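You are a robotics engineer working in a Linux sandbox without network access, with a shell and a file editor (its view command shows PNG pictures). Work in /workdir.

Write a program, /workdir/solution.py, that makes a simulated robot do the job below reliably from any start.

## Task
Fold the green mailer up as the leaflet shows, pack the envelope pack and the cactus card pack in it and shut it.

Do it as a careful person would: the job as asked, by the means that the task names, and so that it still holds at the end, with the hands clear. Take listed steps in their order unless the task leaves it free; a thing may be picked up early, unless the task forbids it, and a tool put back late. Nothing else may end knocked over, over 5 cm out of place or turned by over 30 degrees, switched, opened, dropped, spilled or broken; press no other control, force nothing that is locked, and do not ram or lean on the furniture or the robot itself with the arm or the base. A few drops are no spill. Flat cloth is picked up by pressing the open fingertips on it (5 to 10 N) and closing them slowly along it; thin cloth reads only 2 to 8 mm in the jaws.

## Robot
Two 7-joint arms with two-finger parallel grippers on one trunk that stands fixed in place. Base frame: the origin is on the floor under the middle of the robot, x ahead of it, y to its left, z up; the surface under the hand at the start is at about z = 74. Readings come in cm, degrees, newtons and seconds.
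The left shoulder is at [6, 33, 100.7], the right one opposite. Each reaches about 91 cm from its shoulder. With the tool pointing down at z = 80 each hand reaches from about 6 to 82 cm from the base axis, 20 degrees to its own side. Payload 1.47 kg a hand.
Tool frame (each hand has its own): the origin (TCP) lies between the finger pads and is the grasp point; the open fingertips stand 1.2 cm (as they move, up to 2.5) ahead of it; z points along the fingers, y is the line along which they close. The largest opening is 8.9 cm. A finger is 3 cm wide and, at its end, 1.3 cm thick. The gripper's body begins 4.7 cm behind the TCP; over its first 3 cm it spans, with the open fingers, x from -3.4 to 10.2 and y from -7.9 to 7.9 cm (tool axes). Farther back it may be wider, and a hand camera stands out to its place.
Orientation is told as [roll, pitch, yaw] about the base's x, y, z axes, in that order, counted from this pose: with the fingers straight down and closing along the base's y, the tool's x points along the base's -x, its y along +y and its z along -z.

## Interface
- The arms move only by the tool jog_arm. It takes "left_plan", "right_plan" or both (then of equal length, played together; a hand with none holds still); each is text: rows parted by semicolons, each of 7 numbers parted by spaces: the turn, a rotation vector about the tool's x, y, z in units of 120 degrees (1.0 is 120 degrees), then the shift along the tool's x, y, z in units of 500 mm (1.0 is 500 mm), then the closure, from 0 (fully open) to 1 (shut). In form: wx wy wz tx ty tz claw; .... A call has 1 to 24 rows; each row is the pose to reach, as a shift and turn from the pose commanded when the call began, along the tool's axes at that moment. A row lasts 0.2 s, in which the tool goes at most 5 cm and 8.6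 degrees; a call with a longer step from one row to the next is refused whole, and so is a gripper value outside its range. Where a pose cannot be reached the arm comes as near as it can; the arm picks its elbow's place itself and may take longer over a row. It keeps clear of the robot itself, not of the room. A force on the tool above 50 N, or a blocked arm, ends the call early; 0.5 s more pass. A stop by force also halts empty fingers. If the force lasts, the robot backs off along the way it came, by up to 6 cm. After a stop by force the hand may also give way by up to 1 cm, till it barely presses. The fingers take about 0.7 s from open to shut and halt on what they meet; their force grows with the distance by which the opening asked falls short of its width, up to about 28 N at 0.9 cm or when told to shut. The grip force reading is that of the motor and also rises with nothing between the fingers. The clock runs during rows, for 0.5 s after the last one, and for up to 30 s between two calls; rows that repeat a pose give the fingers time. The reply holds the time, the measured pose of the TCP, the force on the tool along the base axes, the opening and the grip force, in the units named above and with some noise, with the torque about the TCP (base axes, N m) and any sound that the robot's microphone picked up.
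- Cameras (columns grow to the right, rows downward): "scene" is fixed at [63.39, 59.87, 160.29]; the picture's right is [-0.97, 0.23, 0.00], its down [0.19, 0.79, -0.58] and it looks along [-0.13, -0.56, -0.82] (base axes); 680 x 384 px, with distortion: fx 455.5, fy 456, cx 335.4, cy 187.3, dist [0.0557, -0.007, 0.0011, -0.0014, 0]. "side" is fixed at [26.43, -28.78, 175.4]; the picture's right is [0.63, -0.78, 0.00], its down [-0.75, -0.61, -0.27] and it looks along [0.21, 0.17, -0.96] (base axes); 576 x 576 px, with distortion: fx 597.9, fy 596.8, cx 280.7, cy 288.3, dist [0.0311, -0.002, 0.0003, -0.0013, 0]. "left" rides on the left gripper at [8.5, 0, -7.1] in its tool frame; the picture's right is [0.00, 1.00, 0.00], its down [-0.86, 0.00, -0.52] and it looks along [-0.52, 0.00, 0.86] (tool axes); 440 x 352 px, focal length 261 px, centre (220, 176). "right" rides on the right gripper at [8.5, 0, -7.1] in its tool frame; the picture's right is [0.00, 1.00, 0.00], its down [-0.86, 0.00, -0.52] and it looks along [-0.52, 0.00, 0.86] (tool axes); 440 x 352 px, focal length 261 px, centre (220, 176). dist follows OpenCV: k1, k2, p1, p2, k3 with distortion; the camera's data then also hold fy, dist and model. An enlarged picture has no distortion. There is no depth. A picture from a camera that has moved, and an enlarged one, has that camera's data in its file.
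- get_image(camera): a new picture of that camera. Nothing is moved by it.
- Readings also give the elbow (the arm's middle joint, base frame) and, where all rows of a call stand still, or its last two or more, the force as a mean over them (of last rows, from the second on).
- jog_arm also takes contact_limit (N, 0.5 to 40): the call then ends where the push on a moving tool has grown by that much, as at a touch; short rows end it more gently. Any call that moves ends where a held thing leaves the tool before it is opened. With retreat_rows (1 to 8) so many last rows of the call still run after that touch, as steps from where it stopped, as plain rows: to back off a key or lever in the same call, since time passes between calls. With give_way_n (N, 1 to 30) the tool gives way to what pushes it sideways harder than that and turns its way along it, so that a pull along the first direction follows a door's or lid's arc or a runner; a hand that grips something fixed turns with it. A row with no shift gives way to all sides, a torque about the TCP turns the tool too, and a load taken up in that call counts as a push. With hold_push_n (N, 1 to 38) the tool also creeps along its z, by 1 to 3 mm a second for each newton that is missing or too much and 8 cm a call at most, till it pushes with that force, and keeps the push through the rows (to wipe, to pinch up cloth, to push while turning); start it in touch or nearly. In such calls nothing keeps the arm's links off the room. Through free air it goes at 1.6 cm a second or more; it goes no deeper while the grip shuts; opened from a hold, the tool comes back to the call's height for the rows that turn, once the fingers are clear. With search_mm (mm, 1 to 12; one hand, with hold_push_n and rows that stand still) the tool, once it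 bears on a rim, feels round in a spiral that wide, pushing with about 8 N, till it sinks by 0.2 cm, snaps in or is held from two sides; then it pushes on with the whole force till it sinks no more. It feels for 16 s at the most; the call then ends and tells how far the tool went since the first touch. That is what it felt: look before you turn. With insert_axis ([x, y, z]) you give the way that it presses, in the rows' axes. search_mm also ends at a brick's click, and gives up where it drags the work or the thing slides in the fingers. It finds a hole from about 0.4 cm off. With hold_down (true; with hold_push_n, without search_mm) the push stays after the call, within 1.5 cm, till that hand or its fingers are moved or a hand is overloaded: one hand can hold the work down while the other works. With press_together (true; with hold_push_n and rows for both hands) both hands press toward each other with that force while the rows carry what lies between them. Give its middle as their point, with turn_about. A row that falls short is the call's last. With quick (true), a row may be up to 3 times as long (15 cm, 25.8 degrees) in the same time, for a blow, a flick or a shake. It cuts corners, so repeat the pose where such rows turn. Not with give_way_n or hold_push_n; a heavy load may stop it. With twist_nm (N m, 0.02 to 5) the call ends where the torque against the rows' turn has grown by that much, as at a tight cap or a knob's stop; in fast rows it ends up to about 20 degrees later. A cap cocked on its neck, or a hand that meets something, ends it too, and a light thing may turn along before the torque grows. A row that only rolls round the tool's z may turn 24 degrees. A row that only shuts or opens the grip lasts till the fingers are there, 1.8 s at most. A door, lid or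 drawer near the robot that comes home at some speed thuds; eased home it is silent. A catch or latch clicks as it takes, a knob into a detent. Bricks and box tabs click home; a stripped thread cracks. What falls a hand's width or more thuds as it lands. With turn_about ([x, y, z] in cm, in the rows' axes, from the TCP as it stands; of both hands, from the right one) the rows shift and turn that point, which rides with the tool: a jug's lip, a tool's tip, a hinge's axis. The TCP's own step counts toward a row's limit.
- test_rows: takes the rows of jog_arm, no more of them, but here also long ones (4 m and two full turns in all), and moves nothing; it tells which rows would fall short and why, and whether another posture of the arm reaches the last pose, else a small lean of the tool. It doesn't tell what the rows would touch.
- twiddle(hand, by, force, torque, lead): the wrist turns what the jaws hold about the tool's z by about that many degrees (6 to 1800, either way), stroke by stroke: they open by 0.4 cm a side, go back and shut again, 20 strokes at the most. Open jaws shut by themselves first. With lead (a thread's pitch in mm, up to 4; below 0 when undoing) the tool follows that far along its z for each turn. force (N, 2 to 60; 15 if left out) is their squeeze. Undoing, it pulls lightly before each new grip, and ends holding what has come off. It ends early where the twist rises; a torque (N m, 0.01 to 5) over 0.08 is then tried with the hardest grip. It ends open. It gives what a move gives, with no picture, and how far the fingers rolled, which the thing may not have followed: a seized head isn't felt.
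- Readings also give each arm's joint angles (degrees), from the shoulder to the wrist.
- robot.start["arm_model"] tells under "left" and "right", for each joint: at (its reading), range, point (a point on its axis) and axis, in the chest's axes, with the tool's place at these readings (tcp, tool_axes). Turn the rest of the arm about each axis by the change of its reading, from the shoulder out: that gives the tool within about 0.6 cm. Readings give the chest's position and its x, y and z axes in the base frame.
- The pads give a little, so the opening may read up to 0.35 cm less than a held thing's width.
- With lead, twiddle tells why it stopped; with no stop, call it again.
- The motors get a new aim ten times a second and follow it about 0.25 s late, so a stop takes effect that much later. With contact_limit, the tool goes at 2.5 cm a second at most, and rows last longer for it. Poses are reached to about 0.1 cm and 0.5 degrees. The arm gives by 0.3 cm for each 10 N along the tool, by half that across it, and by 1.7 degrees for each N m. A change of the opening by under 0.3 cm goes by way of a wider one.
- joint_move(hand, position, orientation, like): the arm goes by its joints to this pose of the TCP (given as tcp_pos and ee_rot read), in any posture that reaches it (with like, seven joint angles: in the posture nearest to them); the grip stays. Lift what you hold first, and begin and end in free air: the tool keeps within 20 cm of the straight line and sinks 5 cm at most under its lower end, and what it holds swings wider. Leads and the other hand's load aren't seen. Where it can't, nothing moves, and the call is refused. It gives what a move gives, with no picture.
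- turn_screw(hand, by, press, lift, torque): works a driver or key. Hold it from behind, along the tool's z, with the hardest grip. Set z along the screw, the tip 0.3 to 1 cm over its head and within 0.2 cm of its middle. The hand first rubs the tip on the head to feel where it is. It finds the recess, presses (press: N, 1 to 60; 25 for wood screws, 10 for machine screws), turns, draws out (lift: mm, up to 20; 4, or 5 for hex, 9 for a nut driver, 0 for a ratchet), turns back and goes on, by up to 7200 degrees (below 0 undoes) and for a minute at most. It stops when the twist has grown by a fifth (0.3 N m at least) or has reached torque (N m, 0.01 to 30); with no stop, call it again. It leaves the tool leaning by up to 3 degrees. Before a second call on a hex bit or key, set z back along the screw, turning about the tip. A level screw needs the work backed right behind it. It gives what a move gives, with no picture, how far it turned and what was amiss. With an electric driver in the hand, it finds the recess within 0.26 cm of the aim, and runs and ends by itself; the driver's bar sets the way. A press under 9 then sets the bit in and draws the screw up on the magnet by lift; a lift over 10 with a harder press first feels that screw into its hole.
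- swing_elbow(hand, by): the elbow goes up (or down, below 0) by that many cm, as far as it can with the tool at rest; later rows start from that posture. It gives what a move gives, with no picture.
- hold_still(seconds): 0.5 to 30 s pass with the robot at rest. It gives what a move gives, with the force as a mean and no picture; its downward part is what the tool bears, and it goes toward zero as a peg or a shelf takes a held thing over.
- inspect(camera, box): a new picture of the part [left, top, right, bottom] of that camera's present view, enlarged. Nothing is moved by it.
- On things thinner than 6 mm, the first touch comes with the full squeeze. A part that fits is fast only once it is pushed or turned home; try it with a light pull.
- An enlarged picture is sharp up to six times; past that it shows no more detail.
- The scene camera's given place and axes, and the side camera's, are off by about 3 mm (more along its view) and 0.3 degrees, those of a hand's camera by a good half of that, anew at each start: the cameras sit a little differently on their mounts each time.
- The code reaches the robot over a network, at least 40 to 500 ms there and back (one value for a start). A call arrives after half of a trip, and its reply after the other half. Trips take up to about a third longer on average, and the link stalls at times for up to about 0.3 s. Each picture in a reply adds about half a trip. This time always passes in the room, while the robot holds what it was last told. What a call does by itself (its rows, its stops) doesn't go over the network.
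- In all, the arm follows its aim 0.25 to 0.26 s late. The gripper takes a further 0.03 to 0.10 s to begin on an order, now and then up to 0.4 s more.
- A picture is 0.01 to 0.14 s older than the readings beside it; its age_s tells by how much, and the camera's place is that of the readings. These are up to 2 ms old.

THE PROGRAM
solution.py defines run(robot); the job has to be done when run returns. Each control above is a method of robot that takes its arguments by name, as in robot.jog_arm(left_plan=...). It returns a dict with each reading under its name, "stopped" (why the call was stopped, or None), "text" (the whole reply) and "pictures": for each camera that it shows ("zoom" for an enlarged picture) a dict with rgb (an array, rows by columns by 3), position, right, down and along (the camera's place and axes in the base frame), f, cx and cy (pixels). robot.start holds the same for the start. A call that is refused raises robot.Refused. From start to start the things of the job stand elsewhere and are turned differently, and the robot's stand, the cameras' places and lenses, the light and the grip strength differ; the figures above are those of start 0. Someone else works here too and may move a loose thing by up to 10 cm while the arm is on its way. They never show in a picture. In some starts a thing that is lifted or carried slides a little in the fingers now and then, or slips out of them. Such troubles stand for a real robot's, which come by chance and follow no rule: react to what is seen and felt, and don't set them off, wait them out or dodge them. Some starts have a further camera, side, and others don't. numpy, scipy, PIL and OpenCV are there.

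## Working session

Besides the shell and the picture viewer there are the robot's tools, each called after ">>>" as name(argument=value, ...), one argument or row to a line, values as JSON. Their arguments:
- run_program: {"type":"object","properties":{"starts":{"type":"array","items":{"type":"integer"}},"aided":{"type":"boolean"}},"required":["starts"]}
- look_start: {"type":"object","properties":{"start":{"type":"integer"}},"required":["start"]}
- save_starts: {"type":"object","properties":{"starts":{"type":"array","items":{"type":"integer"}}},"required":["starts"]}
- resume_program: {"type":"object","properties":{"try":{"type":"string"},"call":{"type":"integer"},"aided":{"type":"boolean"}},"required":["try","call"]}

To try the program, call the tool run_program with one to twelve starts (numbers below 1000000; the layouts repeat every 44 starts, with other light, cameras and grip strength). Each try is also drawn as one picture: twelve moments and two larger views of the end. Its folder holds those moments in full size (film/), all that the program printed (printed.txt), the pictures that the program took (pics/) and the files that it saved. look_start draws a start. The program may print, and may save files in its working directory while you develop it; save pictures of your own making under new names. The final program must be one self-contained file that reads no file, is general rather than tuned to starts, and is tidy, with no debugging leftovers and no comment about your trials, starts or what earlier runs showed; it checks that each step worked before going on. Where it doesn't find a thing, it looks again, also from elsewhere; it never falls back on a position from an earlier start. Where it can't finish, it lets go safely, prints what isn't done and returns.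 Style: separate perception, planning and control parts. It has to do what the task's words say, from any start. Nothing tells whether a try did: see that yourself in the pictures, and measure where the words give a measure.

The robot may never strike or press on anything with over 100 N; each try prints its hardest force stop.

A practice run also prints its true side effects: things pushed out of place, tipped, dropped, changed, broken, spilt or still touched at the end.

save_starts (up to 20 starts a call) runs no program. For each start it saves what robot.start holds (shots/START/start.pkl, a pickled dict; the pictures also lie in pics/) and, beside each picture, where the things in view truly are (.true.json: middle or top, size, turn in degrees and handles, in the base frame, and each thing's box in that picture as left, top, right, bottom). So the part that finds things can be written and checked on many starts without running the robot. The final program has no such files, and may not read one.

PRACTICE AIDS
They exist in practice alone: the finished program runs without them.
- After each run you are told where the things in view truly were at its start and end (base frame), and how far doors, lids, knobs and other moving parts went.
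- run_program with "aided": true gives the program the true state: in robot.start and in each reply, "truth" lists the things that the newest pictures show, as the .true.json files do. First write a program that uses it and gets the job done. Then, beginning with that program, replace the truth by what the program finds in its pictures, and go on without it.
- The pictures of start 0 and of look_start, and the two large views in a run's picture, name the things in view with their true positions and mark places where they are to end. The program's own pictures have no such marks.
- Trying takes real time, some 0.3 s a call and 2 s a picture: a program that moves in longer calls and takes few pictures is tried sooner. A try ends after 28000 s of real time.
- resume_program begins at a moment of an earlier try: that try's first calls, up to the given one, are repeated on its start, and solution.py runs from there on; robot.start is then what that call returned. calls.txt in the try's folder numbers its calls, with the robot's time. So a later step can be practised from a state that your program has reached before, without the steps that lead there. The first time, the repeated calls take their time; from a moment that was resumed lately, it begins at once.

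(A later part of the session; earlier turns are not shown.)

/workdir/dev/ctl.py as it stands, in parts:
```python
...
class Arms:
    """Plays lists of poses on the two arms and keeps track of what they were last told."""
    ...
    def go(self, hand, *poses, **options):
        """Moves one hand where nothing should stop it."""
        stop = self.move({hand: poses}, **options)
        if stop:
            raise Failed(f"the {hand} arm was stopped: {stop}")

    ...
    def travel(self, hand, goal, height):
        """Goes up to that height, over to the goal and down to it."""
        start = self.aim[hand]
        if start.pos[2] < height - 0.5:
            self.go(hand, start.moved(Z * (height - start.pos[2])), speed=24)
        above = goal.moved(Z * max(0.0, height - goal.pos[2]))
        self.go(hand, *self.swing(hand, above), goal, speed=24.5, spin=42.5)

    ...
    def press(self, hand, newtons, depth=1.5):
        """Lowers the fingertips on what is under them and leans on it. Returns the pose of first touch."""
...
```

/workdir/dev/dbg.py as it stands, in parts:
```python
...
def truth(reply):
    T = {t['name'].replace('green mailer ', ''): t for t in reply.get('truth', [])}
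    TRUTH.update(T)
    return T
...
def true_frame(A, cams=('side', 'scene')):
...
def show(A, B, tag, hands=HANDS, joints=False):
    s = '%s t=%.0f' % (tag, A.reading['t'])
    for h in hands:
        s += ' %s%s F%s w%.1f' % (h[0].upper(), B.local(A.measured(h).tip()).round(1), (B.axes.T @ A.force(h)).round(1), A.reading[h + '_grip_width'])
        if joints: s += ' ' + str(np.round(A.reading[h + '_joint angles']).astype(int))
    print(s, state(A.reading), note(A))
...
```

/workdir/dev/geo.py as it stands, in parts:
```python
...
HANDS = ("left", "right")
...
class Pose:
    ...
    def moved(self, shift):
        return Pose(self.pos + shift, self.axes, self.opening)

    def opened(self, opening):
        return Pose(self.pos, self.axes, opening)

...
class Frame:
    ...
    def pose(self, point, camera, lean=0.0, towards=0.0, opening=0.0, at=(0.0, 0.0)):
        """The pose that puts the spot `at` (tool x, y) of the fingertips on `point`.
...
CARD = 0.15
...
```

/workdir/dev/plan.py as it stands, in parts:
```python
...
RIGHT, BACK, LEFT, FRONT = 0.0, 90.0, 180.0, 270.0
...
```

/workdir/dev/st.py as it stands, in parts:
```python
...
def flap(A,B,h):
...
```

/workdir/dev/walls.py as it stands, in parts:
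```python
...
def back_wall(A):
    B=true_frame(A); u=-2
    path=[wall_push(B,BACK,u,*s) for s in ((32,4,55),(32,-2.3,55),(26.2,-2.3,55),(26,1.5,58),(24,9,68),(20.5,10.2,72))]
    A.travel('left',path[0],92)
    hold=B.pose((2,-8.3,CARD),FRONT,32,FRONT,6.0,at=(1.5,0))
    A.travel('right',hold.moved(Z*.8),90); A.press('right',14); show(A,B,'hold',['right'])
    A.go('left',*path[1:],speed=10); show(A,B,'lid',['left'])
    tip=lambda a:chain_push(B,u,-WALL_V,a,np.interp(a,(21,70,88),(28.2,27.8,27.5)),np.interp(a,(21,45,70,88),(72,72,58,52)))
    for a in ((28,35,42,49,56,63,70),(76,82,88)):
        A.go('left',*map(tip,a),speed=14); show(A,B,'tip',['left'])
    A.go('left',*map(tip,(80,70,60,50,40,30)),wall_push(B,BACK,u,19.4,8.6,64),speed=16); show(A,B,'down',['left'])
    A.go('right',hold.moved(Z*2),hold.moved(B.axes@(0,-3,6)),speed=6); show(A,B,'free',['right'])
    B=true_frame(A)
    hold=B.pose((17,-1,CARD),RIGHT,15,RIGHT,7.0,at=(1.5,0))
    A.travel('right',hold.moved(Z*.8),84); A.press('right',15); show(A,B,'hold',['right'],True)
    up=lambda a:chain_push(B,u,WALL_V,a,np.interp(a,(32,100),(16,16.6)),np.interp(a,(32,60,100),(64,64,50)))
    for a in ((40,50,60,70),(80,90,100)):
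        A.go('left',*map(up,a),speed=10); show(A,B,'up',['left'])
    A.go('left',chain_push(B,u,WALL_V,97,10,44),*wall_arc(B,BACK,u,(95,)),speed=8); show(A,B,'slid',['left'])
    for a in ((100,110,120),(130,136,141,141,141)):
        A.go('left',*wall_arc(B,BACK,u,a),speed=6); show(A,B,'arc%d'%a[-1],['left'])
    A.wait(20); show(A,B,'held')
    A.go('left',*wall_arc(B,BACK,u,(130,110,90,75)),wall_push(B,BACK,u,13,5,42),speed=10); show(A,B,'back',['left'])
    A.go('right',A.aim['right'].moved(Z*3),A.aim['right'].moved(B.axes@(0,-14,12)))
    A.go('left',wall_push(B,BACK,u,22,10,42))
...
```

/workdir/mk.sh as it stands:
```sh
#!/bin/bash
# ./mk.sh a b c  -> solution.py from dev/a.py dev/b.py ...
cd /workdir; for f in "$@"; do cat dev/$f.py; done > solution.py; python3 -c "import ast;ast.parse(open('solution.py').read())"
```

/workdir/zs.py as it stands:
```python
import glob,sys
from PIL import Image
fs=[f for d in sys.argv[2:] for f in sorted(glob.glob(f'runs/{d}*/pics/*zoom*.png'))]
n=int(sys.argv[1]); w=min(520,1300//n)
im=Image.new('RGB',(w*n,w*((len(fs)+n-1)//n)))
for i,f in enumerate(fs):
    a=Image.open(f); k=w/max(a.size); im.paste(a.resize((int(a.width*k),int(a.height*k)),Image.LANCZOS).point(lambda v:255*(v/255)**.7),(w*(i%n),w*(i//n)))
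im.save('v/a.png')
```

>>> run_program(
  starts=[10],
  aided=true,
)

```text
start 10: the program ran to its end; ended at 89 s after 50 calls; force stops 0; side effects: mailer flap is still touched; picture: runs/026_start10/film.png
truly, at the start (base frame, cm): green mailer middle [43.7, 13.9, 74.1], turned -79.0 degrees; envelope pack middle [49.0, -15.3, 74.8], turned -35.0 degrees; green mailer inside top [44.1, 14.0, 74.2], turned -79.0 degrees; cactus card pack middle [37.1, -19.8, 74.9], turned -63.0 degrees; mailer leaflet middle [73.9, -19.0, 87.3], turned -90.0 degrees; green mailer front wall middle [35.1, 12.1, 74.1], turned to 0.0 degrees (shut 90.0, open 0.0); green mailer right inner wall middle [47.4, -4.3, 74.1], turned to 0.0 degrees (shut 90.0, open 0.0); green mailer left front ear middle [32.9, 23.4, 74.1], turned to -0.0 degrees (shut 90.0, open 0.0); green mailer right front ear middle [37.5, 0.9, 74.1], turned to -0.0 degrees (shut 90.0, open 0.0); green mailer left outer wall middle [41.3, 25.7, 74.1], turned to -0.0 degrees (shut 90.0, open 0.0); green mailer right outer wall middle [46.1, 2.0, 74.1], turned to -0.0 degrees (shut 90.0, open 0.0); green mailer right wall top middle [46.8, -1.1, 74.1], turned to 0.0 degrees (shut 90.0, open 0.0); green mailer back wall middle [52.4, 15.6, 74.1], turned to -0.0 degrees (shut 90.0, open 0.0); green mailer left wall top middle [40.6, 28.9, 74.1], turned to 0.0 degrees (shut 90.0, open 0.0); green mailer left back ear middle [49.9, 26.8, 74.1], turned to 0.0 degrees (shut 90.0, open 0.0); green mailer left inner wall middle [40.0, 32.0, 74.1], turned to 0.0 degrees (shut 90.0, open 0.0)
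truly, at the end (base frame, cm): green mailer middle [39.9, 15.2, 75.5], turned 2.0 degrees; envelope pack middle [49.0, -15.3, 74.8], turned -35.0 degrees; green mailer inside top [39.8, 15.6, 75.7], turned 2.0 degrees; cactus card pack middle [37.1, -19.8, 74.9], turned -63.0 degrees; green mailer tuck flap middle [39.2, 38.9, 85.8], turned to 1.2 degrees (shut 90.0, open 0.0); green mailer lid middle [39.4, 31.4, 82.0], turned to 1.9 degrees (shut 90.0, open 0.0); green mailer right wall top middle [55.2, 15.6, 75.5], turned to 0.0 degrees (shut 90.0, open 0.0); green mailer right outer wall middle [52.0, 15.5, 75.5], turned to 0.5 degrees (shut 90.0, open 0.0); green mailer right inner wall middle [58.4, 15.7, 75.6], turned to 0.0 degrees (shut 90.0, open 0.0); green mailer right lid wing middle [49.9, 31.9, 82.1], turned to 0.4 degrees (shut 90.0, open 0.0); green mailer right back ear middle [51.1, 23.8, 78.1], turned to 0.4 degrees (shut 90.0, open 0.0); green mailer right front ear middle [51.5, 7.0, 74.6], turned to 0.1 degrees (shut 90.0, open 0.0); green mailer left lid wing middle [28.9, 31.3, 82.1], turned to 0.3 degrees (shut 90.0, open 0.0); green mailer back wall middle [39.6, 23.6, 78.1], turned to 11.1 degrees (shut 90.0, open 0.0); green mailer front wall middle [40.1, 6.6, 74.6], turned to 23.6 degrees (shut 90.0, open 0.0); green mailer left back ear middle [28.2, 23.1, 78.1], turned to 0.4 degrees (shut 90.0, open 0.0)
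truly, parts that move: green mailer front wall turns from 90 (shut) to 0 (open) degrees: 0 at the start, 0 to 0 on the way, 0 at the end; green mailer right inner wall turns from 90 (shut) to 0 (open) degrees: 0 at the start, 0 to 0 on the way, 0 at the end; green mailer left front ear turns from 90 (shut) to 0 (open) degrees: -0 at the start, -0 to -0 on the way, -0 at the end; green mailer right front ear turns from 90 (shut) to 0 (open) degrees: -0 at the start, -0 to -0 on the way, -0 at the end; green mailer left outer wall turns from 90 (shut) to 0 (open) degrees: -0 at the start, -0 to -0 on the way, 0 at the end; green mailer right outer wall turns from 90 (shut) to 0 (open) degrees: -0 at the start, -0 to -0 on the way, 0 at the end; green mailer right wall top turns from 90 (shut) to 0 (open) degrees: 0 at the start, 0 to 0 on the way, -0 at the end; green mailer back wall turns from 90 (shut) to 0 (open) degrees: -0 at the start, -0 to -0 on the way, -0 at the end

    self.go(hand, *self.swing(hand, above), goal, speed=24.5, spin=42.5)
    ~~~~~~~^^^^^^^^^^^^^^^^^^^^^^^^^^^^^^^^^^^^^^^^^^^^^^^^^^^^^^^^^^^^^
  File "solution.py", line 225, in go
    raise Failed(f"the {hand} arm was stopped: {stop}")
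<run_path>.Failed: the right arm was stopped: out of reach
```

```bash
cd /workdir; d=$(ls -d runs/* | tail -1); ls $d; cut -c1-170 $d/log.txt
```

```text
calls.txt
film
film.png
log.txt
pics
printed.txt
solution.py
drag [43.7 13.9 74. ] -78.46537934635528
None
drag [41.5 17.6 74. ] -40.0
None
drag [38.7 17.2 74. ] -9.180541957626161
None
drag [39.8 15.3 74. ] 1.7183580016554458
hold t=71 R[ 2.2 -7.   0.8] F[-1.  -2.3 10.7] w6.1 [39.8, 15.4, 74.1] 2.0 0  
lid t=74 L[ 2.1 20.9  9.2] F[0.7 2.8 1.6] w0.0 [39.8, 15.4, 74.6] 2.0 5 tf=1 fw=5 lid=15 bw=18 
tip t=78 L[ 2.2  4.2 24.9] F[ 0.5 -0.1  0.4] w0.0 [39.9, 13.4, 78.5] 2.0 49 fw=49 tf=1 lid=12 bw=29 
tip t=80 L[ 2.2 -4.3 26.5] F[-0.1  1.3 -0.5] w0.0 [39.9, 11.7, 79.5] 2.0 68 fw=68 tf=1 lid=10 bw=28 
down t=83 L[ 2.1 20.1  7.2] F[0.7 0.1 0.3] w0.0 [39.8, 15.2, 75.5] 2.0 14 fw=14 tf=1 lid=2 bw=10 
free t=85 R[ 1.8 -9.9  6.9] F[0.1 0.1 0.5] w6.0 [39.8, 15.3, 75.5] 2.0 14 tf=1 lid=2 fw=24 bw=11 
st recent call last):
  File "solution.py", line 580, in run
    try: _run(robot)
         ~~~~^^^^^^^
  File "solution.py", line 567, in run
    back_wall(A)
    ~~~~~~~~~^^^
  File "solution.py", line 540, in back_wall
    A.travel('right',hold.moved(Z*.8),84); A.press('right',15); show(A,B,'hold',['right'],True)
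    ~~~~~~~~^^^^^^^^^^^^^^^^^^^^^^^^^^^^^
  File "solution.py", line 291, in travel
    self.go(hand, *self.swing(hand, above), goal, speed=24.5, spin=42.5)
    ~~~~~~~^^^^^^^^^^^^^^^^^^^^^^^^^^^^^^^^^^^^^^^^^^^^^^^^^^^^^^^^^^^^^
  File "solution.py", line 225, in go
    raise Failed(f"the {hand} arm was stopped: {stop}")
<run_path>.Failed: the right arm was stopped: out of reach
```

```bash
cd /workdir; python3 - <<'E'
s=open('dev/walls.py').read()
s=s.replace("""    A.go('right',hold.moved(Z*2),hold.moved(B.axes@(0,-3,6)),speed=6); show(A,B,'free',['right'])
    B=true_frame(A)
    hold=B.pose((17,-1,CARD),RIGHT,15,RIGHT,7.0,at=(1.5,0))
    A.travel('right',hold.moved(Z*.8),84); A.press('right',15); show(A,B,'hold',['right'],True)
""","""    inner=hold.moved(B.axes@(0,4.1,0))
    A.go('right',hold.moved(Z*2.5),inner.moved(Z*2.5),inner.moved(Z*.9),speed=7); show(A,B,'free',['right'])
    A.press('right',15); show(A,B,'hold',['right'],True)
""").replace("A.aim['right'].moved(B.axes@(0,-14,12))","A.aim['right'].moved(B.axes@(0,-10,12))")
open('dev/walls.py','w').write(s)
E
./mk.sh geo ctl plan dbg st walls e11 quiet; cat dev/clear.py | head -70; cat dev/arm_model.txt | head -20
```

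```text
"""Offline tools: hand model, clearance to panels, IK, drawing."""
exec(open('/workdir/dev/geo.py').read())
np.set_printoptions(precision=2, suppress=True, linewidth=200)
def hand_boxes(opening):
    a,h=tip_ahead(opening),opening/2
    B={}
    for s,n in ((1,'+'),(-1,'-')):
        for name,x,y0,y1,z0,z1 in (('pad',1.5,h,h+.65,a-.9,a),('finger',1.5,h,h+1.25,a-4,a-.9),('joint',1.5,h+.2,h+2,a-5.2,a-4),
                              ('link',1.5,h+.6,h+3.3,a-6.6,a-5.2),('knuckle',.7,5,8.3,-8.6,-4.3)):
            B[name+n]=((-x,min(s*y0,s*y1),z0),(x,max(s*y0,s*y1),z1))
    B['body']=((-3.4,-5,-12),(3.4,5,-4.7))
    B['camera']=((7,-2.3,-10.1),(10.3,2.3,-6.2))
    B['stalk']=((3.4,-1,-12),(7,1,-9))
    B['backbox']=((-5.7,-1.8,-12),(-3.4,1.8,-7.9))
    B['wrist']=((-4.5,-4.5,-28),(4.5,4.5,-12))
    return B
def poly_points(P,step=.3):
    """points on a planar polygon"""
    e1=P[1]-P[0]; e1/=np.linalg.norm(e1); n=np.zeros(3)
    for i in range(len(P)): n+=np.cross(P[i],P[(i+1)%len(P)])
    n/=np.linalg.norm(n); e2=np.cross(n,e1)
    q=np.c_[(P-P[0])@e1,(P-P[0])@e2].astype(np.float32)
    g=np.stack(np.meshgrid(np.arange(q[:,0].min(),q[:,0].max(),step*2),np.arange(q[:,1].min(),q[:,1].max(),step*2)),-1).reshape(-1,2)
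    g=np.array([p for p in g if cv2.pointPolygonTest(q,(float(p[0]),float(p[1])),False)>=0]).reshape(-1,2)
    pts=[P[0]+g[:,:1]*e1+g[:,1:]*e2]
    for i in range(len(P)):
        a,b=P[i],P[(i+1)%len(P)]; k=max(2,int(np.linalg.norm(b-a)/step)); pts.append(np.linspace(a,b,k))
    return np.vstack(pts)
FLAT={n:poly_points(np.c_[np.array(p[3],float),np.zeros(len(p[3]))]) for n,p in PANELS.items()}
def panel_points(angles):
    return {n:FLAT[n]@r.T+t for n,(r,t) in folded(angles).items()}
def box_dist(pts,lo,hi):
    lo,hi=np.array(lo),np.array(hi); d=np.abs(pts-(lo+hi)/2)-(hi-lo)/2
    return np.linalg.norm(np.maximum(d,0),axis=1)+np.minimum(d.max(1),0)
def corners(lo,hi): return np.array([[x,y,z] for x in (lo[0],hi[0]) for y in (lo[1],hi[1]) for z in (lo[2],hi[2])])
def hand_points(pose,step=1.):
    out=[]
    for lo,hi in hand_boxes(pose.opening).values():
        g=np.stack(np.meshgrid(*[np.linspace(l,h,max(2,int((h-l)/step)+1)) for l,h in zip(lo,hi)]),-1).reshape(-1,3); out.append(g)
    return np.vstack(out)@pose.axes.T+pose.pos
def clearance(pose,pts,skip=()):
    """pts: name->points (same frame as pose). returns sorted [(dist,part,thing)]"""
    out=[]
    for part,(lo,hi) in hand_boxes(pose.opening).items():
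        for n,p in pts.items():
            if any(part.startswith(a) and b in n for a,b in skip): continue
            out.append((round(float(box_dist((p-pose.pos)@pose.axes,lo,hi).min()-.075),2),part,n))
        if not any(part.startswith(a) and b=='table' for a,b in skip):
            out.append((round(float((corners(lo,hi)@pose.axes.T+pose.pos)[:,2].min()),2),part,'table'))
    return sorted(out)
def brief(c,n=3):
    seen=set(); o=[]
    for d,p,t in c:
        if t not in seen: seen.add(t); o.append('%s/%s %.1f'%(p,t,d))
    return ', '.join(o[:n])
# ---- arm
M=eval(open('/workdir/dev/arm_model.txt').read()); CHEST=np.array([0,0,100.7])
def fk(h,q):
    m=M[h]; R=np.eye(3); t=np.zeros(3); ax=[]; pt=[]
    for i in range(7):
        a=np.array(m['axis'][i]); a=a/np.linalg.norm(a); p=np.array(m['point'][i])
        ax.append(R@a); pt.append(R@p+t+CHEST)
        r=rot(a,q[i]-m['at'][i]); t=t+R@(p-r@p); R=R@r
    return R@np.array(m['tcp'])+t+CHEST,R@np.array(m['tool_axes']).T,np.array(ax),np.array(pt)
def ik(h,q,pose,n=30):
    q=np.array(q,float); lo,hi=np.array(M[h]['range']).T
    for _ in range(n):
        p,R,ax,pt=fk(h,q)
        e=np.r_[(pose.pos-p)/30,Rotation.from_matrix(pose.axes@R.T).as_rotvec()]
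        J=np.vstack([np.cross(ax,p-pt).T/30,ax.T])
{'left': {'at': [44.61, -9.13, -16.14, 118.41, -2.68, 70.39, -150.41], 'range': [[-175.0, 175.0], [-116.0, 118.0], [-175.0, 175.0], [-3.0, 181.0], [-175.0, 175.0], [-95.0, 178.0], [-175.0, 175.0]], 'point': [[6.0, 33.0, 0.0], [6.0, 33.0, 0.0], [2.69, 36.27, 28.93], [7.26, 33.81, 29.73], [37.76, 16.92, 25.52], [37.76, 16.92, 25.52], [44.37, 13.17, 15.82]], 'axis': [[0.0, 0.0, -1.0], [0.7023, 0.7119, 0.0], [0.113, -0.1115, -0.9873], [0.4792, 0.8766, -0.0441], [-0.8193, 0.4648, 0.3357], [0.4934, 0.8698, -0.0001], [0.0002, 0.0001, 1.0]], 'slides': [False, False, False, False, False, False, False], 'tcp': [44.37, 13.17, 0.84], 'tool_axes': [[-1.0, -0.0005, 0.0002], [-0.0005, 1.0, -0.0001], [-0.0002, -0.0001, -1.0]]}, 'right': {'at': [82.08, -25.95, -51.24, 126.14, -21.04, 71.99, -139.41], 'range': [[-175.0, 175.0], [-116.0, 118.0], [-175.0, 175.0], [-3.0, 181.0], [-175.0, 175.0], [-95.0, 178.0], [-175.0, 175.0]], 'point': [[6.0, -33.0, 0.0], [6.0, -33.0, 0.0], [4.23, -45.7, 26.35], [8.69, -43.34, 27.78], [36.93, -22.79, 24.08], [36.93, -22.79, 24.08], [42.7, -17.84, 14.38]], 'axis': [[0.0, 0.0, 1.0], [-0.9905, 0.1379, 0.0], [-0.0603, -0.4335, 0.8991], [-0.5234, 0.7807, 0.3413], [0.722, 0.6191, -0.309], [-0.651, 0.7591, -0.0002], [0.0003, 0.0, -1.0]], 'slides': [False, False, False, False, False, False, False], 'tcp': [42.71, -17.84, -0.6], 'tool_axes': [[-1.0, -0.0004, -0.0003], [-0.0004, 1.0, 0.0], [0.0003, 0.0, -1.0]]}}
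```

>>> run_program(
  starts=[10],
  aided=true,
)

```text
start 10: the program ran to its end; ended at 273 s after 147 calls; force stops 0; side effects: mailer front is still touched; picture: runs/027_start10/film.png
truly, at the start (base frame, cm): green mailer middle [43.7, 13.9, 74.1], turned -79.0 degrees; envelope pack middle [49.0, -15.3, 74.8], turned -35.0 degrees; green mailer inside top [44.1, 14.0, 74.2], turned -79.0 degrees; cactus card pack middle [37.1, -19.8, 74.9], turned -63.0 degrees; mailer leaflet middle [73.9, -19.0, 87.3], turned -90.0 degrees; green mailer front wall middle [35.1, 12.1, 74.1], turned to 0.0 degrees (shut 90.0, open 0.0); green mailer right inner wall middle [47.4, -4.3, 74.1], turned to 0.0 degrees (shut 90.0, open 0.0); green mailer left front ear middle [32.9, 23.4, 74.1], turned to -0.0 degrees (shut 90.0, open 0.0); green mailer right front ear middle [37.5, 0.9, 74.1], turned to -0.0 degrees (shut 90.0, open 0.0); green mailer left outer wall middle [41.3, 25.7, 74.1], turned to -0.0 degrees (shut 90.0, open 0.0); green mailer right outer wall middle [46.1, 2.0, 74.1], turned to -0.0 degrees (shut 90.0, open 0.0); green mailer right wall top middle [46.8, -1.1, 74.1], turned to 0.0 degrees (shut 90.0, open 0.0); green mailer back wall middle [52.4, 15.6, 74.1], turned to -0.0 degrees (shut 90.0, open 0.0); green mailer left wall top middle [40.6, 28.9, 74.1], turned to 0.0 degrees (shut 90.0, open 0.0); green mailer left back ear middle [49.9, 26.8, 74.1], turned to 0.0 degrees (shut 90.0, open 0.0); green mailer left inner wall middle [40.0, 32.0, 74.1], turned to 0.0 degrees (shut 90.0, open 0.0)
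truly, at the end (base frame, cm): green mailer middle [41.2, 4.4, 74.1], turned -90.0 degrees; envelope pack middle [46.9, -20.1, 74.8], turned 9.0 degrees; green mailer inside top [41.6, 4.4, 74.2], turned -90.0 degrees; cactus card pack middle [33.0, -17.7, 74.9], turned -54.0 degrees; green mailer left front ear middle [37.8, 13.8, 77.0], turned to 76.7 degrees (shut 90.0, open 0.0); green mailer front wall middle [35.3, 4.4, 77.1], turned to 89.8 degrees (shut 90.0, open 0.0); green mailer right front ear middle [37.9, -4.9, 77.0], turned to 78.8 degrees (shut 90.0, open 0.0); green mailer left outer wall middle [41.1, 16.5, 74.1], turned to 0.2 degrees (shut 90.0, open 0.0); green mailer left back ear middle [45.6, 14.0, 77.6], turned to 73.4 degrees (shut 90.0, open 0.0); green mailer right back ear middle [45.7, -5.1, 77.6], turned to 73.0 degrees (shut 90.0, open 0.0); green mailer left wall top middle [41.1, 19.8, 74.1], turned to 0.9 degrees (shut 90.0, open 0.0); green mailer right outer wall middle [41.2, -7.7, 74.1], turned to 0.1 degrees (shut 90.0, open 0.0); green mailer right lid wing middle [52.0, -6.0, 84.9], turned to 0.3 degrees (shut 90.0, open 0.0); green mailer back wall middle [48.0, 4.5, 76.9], turned to 70.0 degrees (shut 90.0, open 0.0); green mailer right wall top middle [41.3, -10.9, 74.1], turned to 0.2 degrees (shut 90.0, open 0.0); green mailer left inner wall middle [41.1, 22.9, 74.2], turned to 0.7 degrees (shut 90.0, open 0.0)
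truly, parts that move: green mailer front wall turns from 90 (shut) to 0 (open) degrees: 0 at the start, 0 to 0 on the way, 0 at the end; green mailer right inner wall turns from 90 (shut) to 0 (open) degrees: 0 at the start, 0 to 0 on the way, 0 at the end; green mailer left front ear turns from 90 (shut) to 0 (open) degrees: -0 at the start, -0 to -0 on the way, -0 at the end; green mailer right front ear turns from 90 (shut) to 0 (open) degrees: -0 at the start, -0 to -0 on the way, -0 at the end; green mailer left outer wall turns from 90 (shut) to 0 (open) degrees: -0 at the start, -0 to -0 on the way, -0 at the end; green mailer right outer wall turns from 90 (shut) to 0 (open) degrees: -0 at the start, -0 to -0 on the way, 0 at the end; green mailer right wall top turns from 90 (shut) to 0 (open) degrees: 0 at the start, 0 to 0 on the way, -0 at the end; green mailer back wall turns from 90 (shut) to 0 (open) degrees: -0 at the start, -0 to -0 on the way, -0 at the end
   snap [41.2, 4.4, 74.1] -90.0 0 lfe=77 fw=90 rfe=79 lbe=73 rbe=73 bw=70
```

```bash
cd /workdir; d=$(ls -d runs/* | tail -1); tail -n +12 $d/log.txt | cut -c1-170
```

```text
down t=84 L[ 1.9 20.   7. ] F[-1.   0.7 -0.3] w0.0 [40.3, 15.1, 75.4] 3.0 13 fw=13 tf=1 lid=2 bw=11 
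free t=87 R[ 1.9 -3.   1.8] F[ 0.8 -0.2  0.3] w6.0 [40.3, 15.1, 75.4] 3.0 13 tf=1 fw=22 lid=2 bw=12 
hold t=94 R[ 2.  -2.9  0.9] F[-2.3 -1.8 11.6] w6.1 [-106  -34  150  116   83   37   68] [40.3, 15.2, 74.1] 3.0 0 tf=1 fw=22 lid=8 bw=27 
up t=96 L[ 2.  12.1 13.7] F[-0.1  1.3 -0.3] w0.0 [40.3, 15.2, 74.1] 3.0 0 tf=1 fw=22 lid=10 bw=64 
up t=98 L[ 2.   3.8 14.8] F[-1.2 -0.4  0.3] w0.0 [40.3, 15.2, 74.1] 3.0 0 fw=22 lid=10 tf=1 bw=95 
slid t=100 L[1.9 6.9 3.7] F[-0.2  2.2  0.7] w0.0 [40.3, 15.2, 74.1] 3.0 0 bw=95 fw=22 lid=2 
arc120 t=101 L[1.9 4.8 3.3] F[-0.1  2.4 -0.3] w0.0 [40.3, 15.2, 74.1] 3.0 0 bw=123 fw=22 lid=2 
arc141 t=103 L[2.  3.8 2.3] F[-1.7  7.   5.6] w0.0 [40.3, 15.2, 74.1] 3.0 0 bw=141 fw=22 lid=-22 rbe=-6 lbe=-6 
held t=123 L[2.  3.8 2.4] F[-0.7  5.3  4.9] w0.0 R[ 2.  -2.9  0.8] F[-1.7 -2.3 10.9] w6.1 [40.4, 15.2, 74.1] 3.0 0 bw=142 fw=22 lid=-23 rbe=-8 lbe=-8 
back t=125 L[ 2.1 14.1  3.7] F[ 0.   0.8 -0.4] w0.0 [40.4, 15.2, 74.1] 3.0 0 fw=22 lid=-9 bw=80 
hold t=143 L[9.5 1.2 0.3] F[-4.8  1.5 16. ] w8.9 [ 73  35 -51 125  35  40 -90] [40.4, 15.2, 74.1] 2.0 0 fw=22 bw=79 lid=-9 
under t=144 R[ -6.2 -11.7   1. ] F[-0.5 -1.4 -0.2] w0.0 [40.4, 15.2, 74.1] 2.0 0 fw=32 bw=79 lid=-9 
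arc60 t=146 R[-5.9 -9.4  3.2] F[-0.1 -0.4 -2.1] w0.0 [40.4, 15.2, 74.1] 2.0 0 fw=60 bw=79 lid=-9 
arc120 t=147 R[-6.  -4.9  3.5] F[-0.3 -2.   0.3] w0.0 [40.4, 15.2, 74.1] 2.0 0 fw=122 bw=79 
arc141 t=149 R[-6.  -3.6  2.6] F[-0.9 -3.1  2.3] w0.0 [40.4, 15.2, 74.1] 2.0 0 rfe=-5 lfe=-5 fw=140 bw=79 
held t=169 L[9.6 1.1 0.3] F[-3.5  1.7 15.4] w9.0 R[-6.  -3.5  2.6] F[ 0.4 -2.2  1.7] w0.0 [40.4, 15.2, 74.1] 2.0 0 rfe=-6 lfe=-6 fw=141 bw=79 
back t=171 R[ -6.1 -14.    4. ] F[0.3 0.2 1.4] w0.0 [40.4, 15.2, 74.1] 2.0 0 bw=79 fw=84 lid=-9 
   snap [40.4, 15.2, 74.1] 2.0 0 lid=-9 bw=79 fw=84
gripped t=182 L[ 1.9 -5.9  3.1] F[-0.1  0.2 -0.2] w0.2 [40.5, 15.2, 74.2] 2.0 1 fw=89 bw=77 lid=-9 
carried t=188 L[ 1.9 -5.8 11.2] F[-1.2  0.  -0.6] w4.0 [40.9, 4.8, 74.1] -90.0 0 fw=84 lid=-9 bw=76 
grip t=200 R[ 4.3 -5.9  3. ] F[-0.2 -0.1  0.1] w0.2 [-97 -10 144 144  73  24  71] [40.9, 4.8, 74.1] -90.0 0 fw=90 bw=75 lid=-9 
back ear t=207 L[-6.7  3.6  3.3] F[-0.2 -0.3  0.2] w0.0 [ 90  15 -50 143 118   6  75] [40.9, 4.8, 74.2] -90.0 1 lbe=142 fw=90 low=-1 bw=71 lwt=1 lid=-9 
off t=210 L[-15.    0.3   9.6] F[ 0.6  0.3 -0.1] w0.0 [40.8, 4.8, 74.2] -90.0 1 fw=90 lwt=1 lbe=74 low=-1 bw=70 
front ear t=216 L[-6.6 -3.2  3.1] F[-0.4  0.1  0.4] w0.0 [ 23   1   8 149  20  27 134] [40.8, 4.8, 74.2] -90.0 1 lfe=150 fw=90 low=-1 lbe=74 lwt=1 bw=70 
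off t=218 L[-12.5  -2.7  11.1] F[ 0.2 -0.3 -0.1] w0.0 [40.9, 4.8, 74.2] -90.0 1 fw=90 lfe=77 lbe=74 low=-1 lwt=1 bw=70 
grip t=229 L[-4.2 -5.9  3.2] F[0.2 0.2 0.2] w0.2 [ 43  -1  -9 155  62  24  66] [40.9, 4.8, 74.1] -90.0 0 lfe=77 fw=90 lbe=74 lwt=1 bw=69 lid=-9 
back ear t=236 R[6.7 3.5 3.3] F[ 0.4 -0.2  0.3] w0.0 [-93 -22 145 134 105   0 100] [40.9, 4.9, 74.1] -90.0 0 rbe=142 lfe=77 fw=90 bw=72 lbe=74 lid=-9 
off t=238 R[15.1  0.6  9.6] F[-0.5 -0.3  0.3] w0.0 [40.9, 4.9, 74.1] -90.0 0 lfe=77 fw=90 lbe=74 rbe=73 lwt=1 bw=71 
front ear t=245 R[ 6.5 -3.1  3. ] F[-0.1  0.2  0.1] w0.0 [-108  -12  151  138   30   29  138] [40.9, 4.8, 74.1] -90.0 0 rfe=152 lfe=77 fw=90 rbe=73 lbe=74 bw=71 
off t=247 R[12.4 -2.7 10.8] F[-0.8  0.4  0. ] w0.0 [40.9, 4.8, 74.1] -90.0 0 lfe=77 fw=90 rfe=79 lbe=74 rbe=73 bw=71 
   snap [40.9, 4.8, 74.1] -90.0 0 lfe=77 fw=90 rfe=79 lbe=74 rbe=73 bw=71
rocked t=255 L[-5. -6.  4.] F[0.1 0.2 0.1] w0.2 R[24.3 -2.4  2.5] F[-0.7  1.1 23.9] w0.0 [40.8, 5.3, 74.1] -90.0 0 lfe=77 fw=90 lbe=74 bw=70 rfe=79 
under t=256 R[20.6 -2.3  2.4] F[16.  -5.2 29.1] w0.0 [41.6, 6.2, 74.2] -86.0 1 lfe=77 fw=88 lbe=74 rfe=78 bw=70 rbe=73 
down t=258 L[-4.3 -5.7  4. ] F[-6.3 -1.5 14.3] w0.2 R[18.6 -2.5  4. ] F[-0.3 -0.1 -0.2] w0.0 [41.2, 4.5, 74.1] -90.0 0 lfe=77 fw=90 rfe=78 lbe=73 rbe=73 bw=70 
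flap t=259 R[16.8 -2.6  5.7] F[-0.4 -0.4 -0.3] w1.5 [41.2, 4.5, 74.1] -90.0 0 lfe=77 fw=90 rfe=78 lbe=73 rbe=73 bw=70 
flap t=260 R[14.5 -2.5  5.9] F[-0.1  0.4  0. ] w4.0 [41.2, 4.5, 74.1] -90.0 0 lfe=77 fw=90 rfe=78 rbe=73 lbe=73 bw=70 
flap t=262 R[11.  -2.8  5.7] F[ 0.8 -0.5 -0.5] w4.6 [41.2, 4.4, 74.1] -90.0 0 rfe=78 lfe=77 fw=90 rbe=73 lbe=73 bw=70 
flap t=263 R[ 8.1 -2.6  5.6] F[ 0.   0.6 -0.7] w4.6 [41.2, 4.4, 74.1] -90.0 0 rfe=90 lfe=77 fw=90 rbe=73 lbe=73 bw=70 
flap t=265 R[ 7.6 -2.5  5.2] F[ 0.4 -0.1  0.5] w4.0 [41.2, 4.4, 74.1] -90.0 0 rfe=93 lfe=77 fw=90 rbe=73 lbe=73 bw=70 
flap t=267 R[ 7.5 -2.5  4.1] F[ 0.6 -0.1 -0.1] w3.6 [41.2, 4.4, 74.1] -90.0 0 rfe=92 lfe=77 fw=90 rbe=73 lbe=73 bw=70 
flap t=268 R[ 8.  -2.6  2.5] F[ 0.5 -0.8 -0.4] w2.4 [41.2, 4.4, 74.1] -90.0 0 rfe=92 lfe=77 fw=90 rbe=73 lbe=73 bw=70 
flap t=269 R[ 8.7 -2.6  2.6] F[ 0.   0.  -0.5] w1.2 [41.2, 4.4, 74.1] -90.0 0 rfe=93 lfe=77 fw=90 rbe=73 lbe=73 bw=70 
   snap [41.2, 4.4, 74.1] -90.0 0 rfe=93 lfe=77 fw=90 rbe=73 lbe=73 bw=70
pinch t=271 L[-4.3 -5.6  3.8] F[-3.1  0.4 13.7] w0.2 R[ 9.1 -2.6  2.4] F[ 8.6 -0.9  4.3] w0.2 [41.2, 4.4, 74.1] -90.0 0 rfe=90 lfe=77 fw=90 rbe=73 lbe=73 bw=70 
off t=273 R[ 8.8 -2.6 10.6] F[-0.5 -0.3  0.4] w3.0 [41.2, 4.4, 74.1] -90.0 0 lfe=77 fw=90 rfe=79 lbe=73 rbe=73 bw=70 
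   snap [41.2, 4.4, 74.1] -90.0 0 lfe=77 fw=90 rfe=79 lbe=73 rbe=73 bw=70
```

```bash
cd /workdir; python3 zs.py 3 027; grep -n "inspect\|get_image" runs/027_start10/calls.txt | tr '\n' ';'
```

```text
4:4 8.9 s get_image;15:15 28.4 s get_image;25:25 42.0 s get_image;34:34 56.0 s get_image;35:35 56.1 s get_image;64:64 128.2 s get_image;82:82 176.3 s inspect;83:83 176.4 s get_image;90:90 187.7 s get_image;97:97 200.3 s get_image;111:111 223.2 s get_image;116:116 228.9 s get_image;126:126 246.9 s inspect;142:142 269.0 s inspect;147:147 272.9 s inspect;
```

View /workdir/v/a.png

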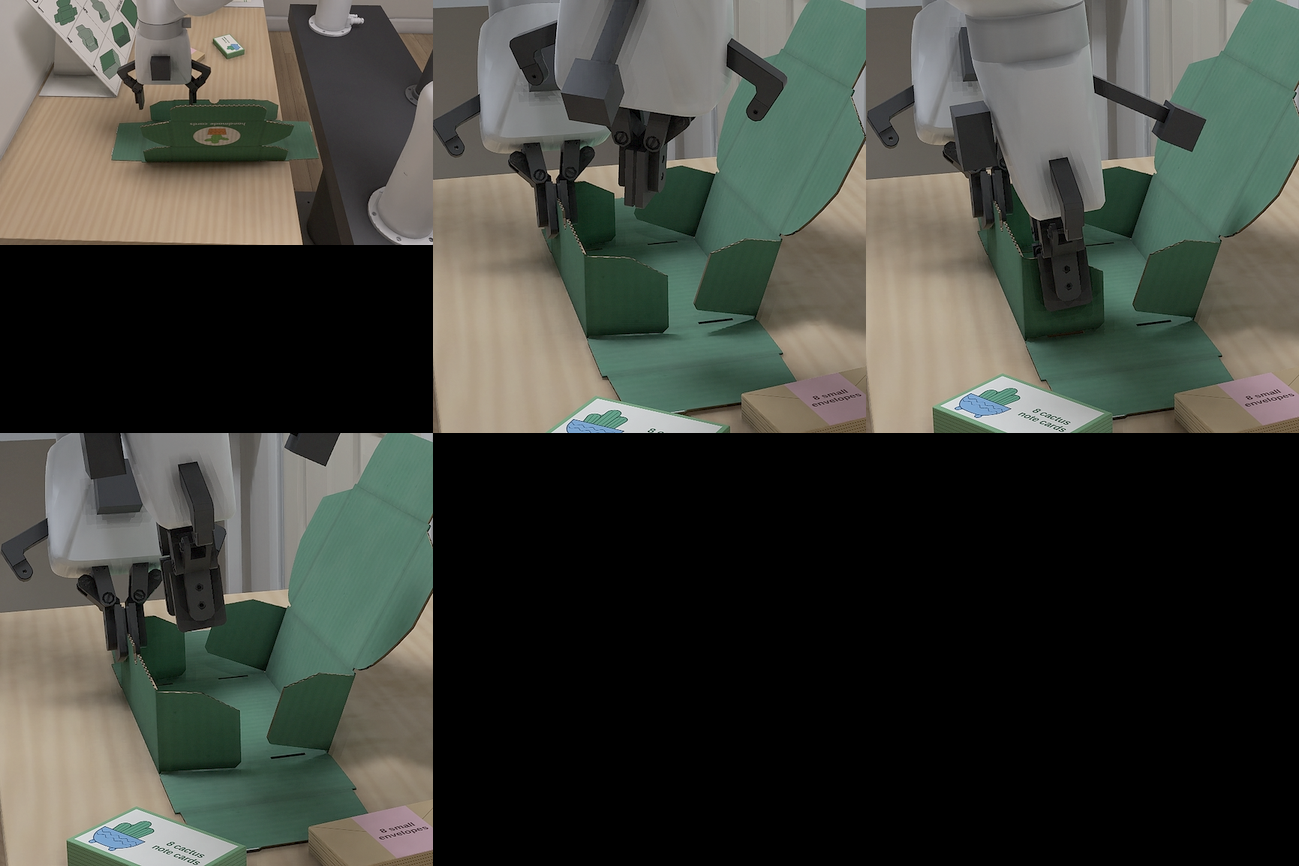

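```bash
cd /workdir; ls v pics | head -40; ls runs/002_start0/pics | head -30
```

```text
pics:

v:
a.png
b.png
000_left.json
000_left.png
000_right.json
000_right.png
000_scene.json
000_scene.png
000_side.json
000_side.png
001_zoom.json
001_zoom.png
002_zoom.json
002_zoom.png
003_zoom.json
003_zoom.png
004_zoom.json
004_zoom.png
005_zoom.json
005_zoom.png
006_zoom.json
006_zoom.png
```

```bash
cd /workdir; python3 zs.py 3 002
```

```text
(no output)
```

View /workdir/v/a.png

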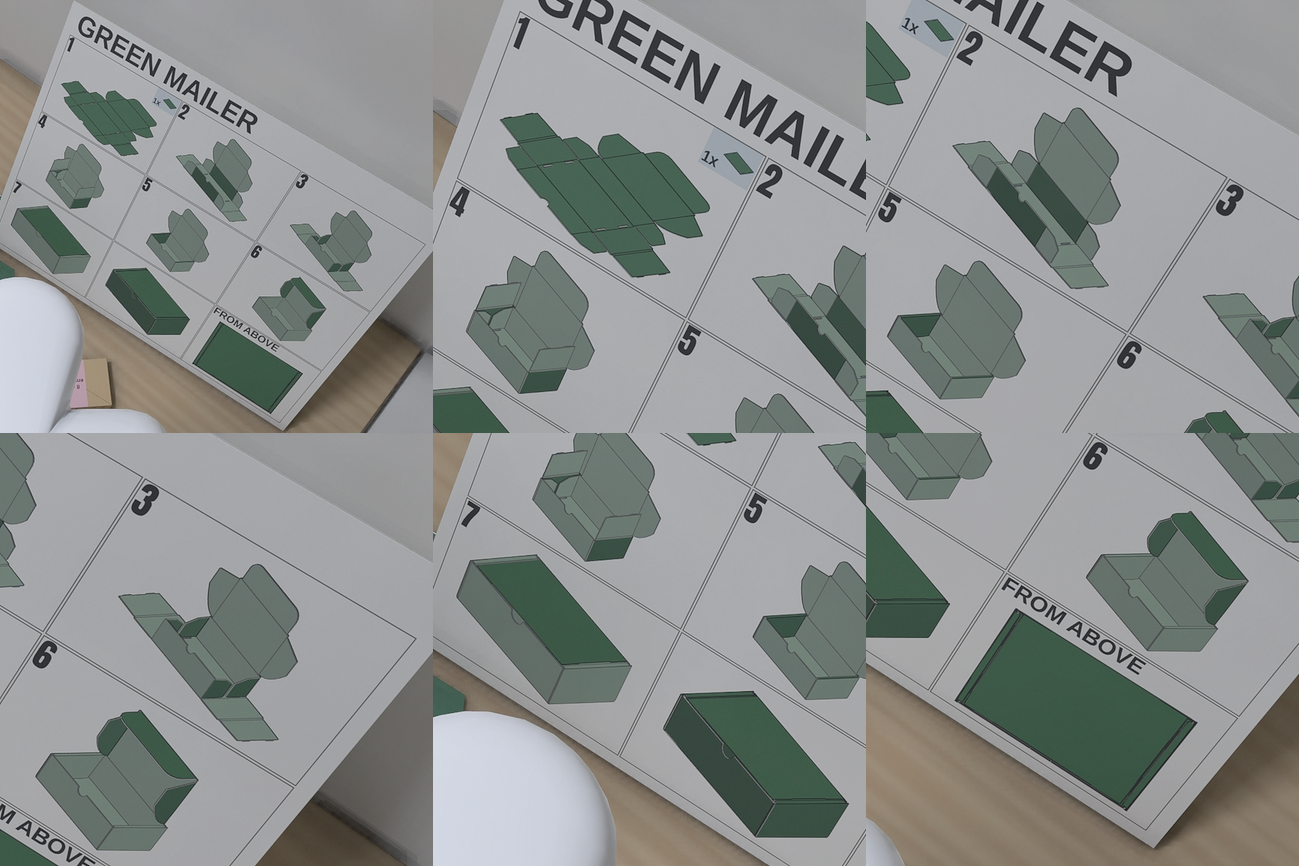

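```bash
cd /workdir; cat > dev/e12.py <<'E'
def run(robot):
    A=Arms(robot); truth(robot.start); A.aim['left']=A.aim['left'].opened(0)
    A.go('right',A.aim['right'].moved(Z*5))
    A.go('left',A.aim['left'].moved((1,16,0)),speed=10)
    B=true_frame(A); show(A,B,'slid')
    flap(A,B,'right')
E
./mk.sh geo ctl plan dbg st walls e12 quiet; cat > lg.sh <<'E'
#!/bin/bash
cd /workdir; d=$(ls -d runs/* | tail -1); n=$(basename $d | cut -d_ -f1); for x in runs/${n}_*; do echo "== $x"; tail -n +${1:-1} $x/log.txt | cut -c1-${2:-190}; done; python3 zs.py ${3:-3} $n 2>/dev/null; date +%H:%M
E
chmod +x lg.sh
```

```text
(no output)
```

>>> resume_program(
  try="027_start10",
  call=126,
  aided=true,
)

```text
start 10: the program ran to its end; ended at 245 s after 0 calls; force stops 0; side effects: mailer front is still touched; picture: runs/028_start10/film.png
truly, at the start (base frame, cm): green mailer middle [43.7, 13.9, 74.1], turned -79.0 degrees; envelope pack middle [49.0, -15.3, 74.8], turned -35.0 degrees; green mailer inside top [44.1, 14.0, 74.2], turned -79.0 degrees; cactus card pack middle [37.1, -19.8, 74.9], turned -63.0 degrees; mailer leaflet middle [73.9, -19.0, 87.3], turned -90.0 degrees; green mailer front wall middle [35.1, 12.1, 74.1], turned to 0.0 degrees (shut 90.0, open 0.0); green mailer right inner wall middle [47.4, -4.3, 74.1], turned to 0.0 degrees (shut 90.0, open 0.0); green mailer left front ear middle [32.9, 23.4, 74.1], turned to -0.0 degrees (shut 90.0, open 0.0); green mailer right front ear middle [37.5, 0.9, 74.1], turned to -0.0 degrees (shut 90.0, open 0.0); green mailer left outer wall middle [41.3, 25.7, 74.1], turned to -0.0 degrees (shut 90.0, open 0.0); green mailer right outer wall middle [46.1, 2.0, 74.1], turned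 to -0.0 degrees (shut 90.0, open 0.0); green mailer right wall top middle [46.8, -1.1, 74.1], turned to 0.0 degrees (shut 90.0, open 0.0); green mailer back wall middle [52.4, 15.6, 74.1], turned to -0.0 degrees (shut 90.0, open 0.0); green mailer left wall top middle [40.6, 28.9, 74.1], turned to 0.0 degrees (shut 90.0, open 0.0); green mailer left back ear middle [49.9, 26.8, 74.1], turned to 0.0 degrees (shut 90.0, open 0.0); green mailer left inner wall middle [40.0, 32.0, 74.1], turned to 0.0 degrees (shut 90.0, open 0.0)
truly, at the end (base frame, cm): green mailer middle [41.1, 6.0, 74.1], turned -90.0 degrees; envelope pack middle [47.3, -19.3, 74.8], turned 8.0 degrees; green mailer inside top [41.5, 6.0, 74.2], turned -90.0 degrees; cactus card pack middle [35.6, -20.8, 74.9], turned -43.0 degrees; green mailer front wall middle [35.3, 6.0, 77.1], turned to 90.4 degrees (shut 90.0, open 0.0); green mailer left front ear middle [37.8, 15.2, 76.9], turned to 81.1 degrees (shut 90.0, open 0.0); green mailer left outer wall middle [41.1, 18.1, 74.1], turned to 0.1 degrees (shut 90.0, open 0.0); green mailer left back ear middle [45.5, 15.5, 77.6], turned to 75.6 degrees (shut 90.0, open 0.0); green mailer right front ear middle [37.9, -3.6, 76.9], turned to 74.5 degrees (shut 90.0, open 0.0); green mailer right back ear middle [45.8, -3.9, 77.6], turned to 65.9 degrees (shut 90.0, open 0.0); green mailer left wall top middle [41.0, 21.3, 74.1], turned to 0.6 degrees (shut 90.0, open 0.0); green mailer back wall middle [48.0, 6.1, 76.9], turned to 70.8 degrees (shut 90.0, open 0.0); green mailer right lid wing middle [51.5, -4.4, 85.1], turned to 0.3 degrees (shut 90.0, open 0.0); green mailer right wall top middle [41.3, -9.3, 74.1], turned to 0.2 degrees (shut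 90.0, open 0.0); green mailer right outer wall middle [41.2, -6.1, 74.1], turned to 0.3 degrees (shut 90.0, open 0.0); green mailer right inner wall middle [41.3, -12.5, 74.2], turned to 0.0 degrees (shut 90.0, open 0.0)
truly, parts that move: green mailer front wall turns from 90 (shut) to 0 (open) degrees: 0 at the start, 0 to 0 on the way, 0 at the end; green mailer right inner wall turns from 90 (shut) to 0 (open) degrees: 0 at the start, 0 to 0 on the way, 0 at the end; green mailer left front ear turns from 90 (shut) to 0 (open) degrees: -0 at the start, -0 to -0 on the way, -0 at the end; green mailer right front ear turns from 90 (shut) to 0 (open) degrees: -0 at the start, -0 to -0 on the way, -0 at the end; green mailer left outer wall turns from 90 (shut) to 0 (open) degrees: -0 at the start, -0 to -0 on the way, -0 at the end; green mailer right outer wall turns from 90 (shut) to 0 (open) degrees: -0 at the start, -0 to -0 on the way, 0 at the end; green mailer right wall top turns from 90 (shut) to 0 (open) degrees: 0 at the start, 0 to 0 on the way, -0 at the end; green mailer back wall turns from 90 (shut) to 0 (open) degrees: -0 at the start, -0 to -0 on the way, 0 at the end
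nd in HANDS}
                      ~~~~~~~~~~~~~^^^^^^
  File "solution.py", line 191, in measured
    axes = Rotation.from_euler("xyz", self.reading[hand + "_ee_rot"], degrees=True).as_matrix() @ TOOL_DOWN
                                      ~~~~~~~~~~~~^^^^^^^^^^^^^^^^^^
KeyError: 'left_ee_rot'
```

```bash
cd /workdir; ./lg.sh
```

```text
== runs/028_start10
Traceback (most recent call last):
  File "solution.py", line 574, in run
    try: _run(robot)
         ~~~~^^^^^^^
  File "solution.py", line 563, in run
    A=Arms(robot); truth(robot.start); A.aim['left']=A.aim['left'].opened(0)
  File "solution.py", line 186, in __init__
    self.aim = {hand: self.measured(hand) for hand in HANDS}
                      ~~~~~~~~~~~~~^^^^^^
  File "solution.py", line 191, in measured
    axes = Rotation.from_euler("xyz", self.reading[hand + "_ee_rot"], degrees=True).as_matrix() @ TOOL_DOWN
                                      ~~~~~~~~~~~~^^^^^^^^^^^^^^^^^^
KeyError: 'left_ee_rot'

09:00
```

```bash
cd /workdir; cat >> dev/dbg.py <<'E'
def resume(robot):
    pics=robot.start.get('pictures',{}); robot.start=robot.hold_still(seconds=.5); robot.start['pictures']={}
    A=Arms(robot); truth(robot.start)
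    for h in HANDS:
        if A.aim[h].opening<.5: A.aim[h]=A.aim[h].opened(0)
    return A
E
sed -i "s/A=Arms(robot); truth(robot.start); A.aim.*/A=resume(robot)/" dev/e12.py; ./mk.sh geo ctl plan dbg st walls e12 quiet
```

```text
(no output)
```

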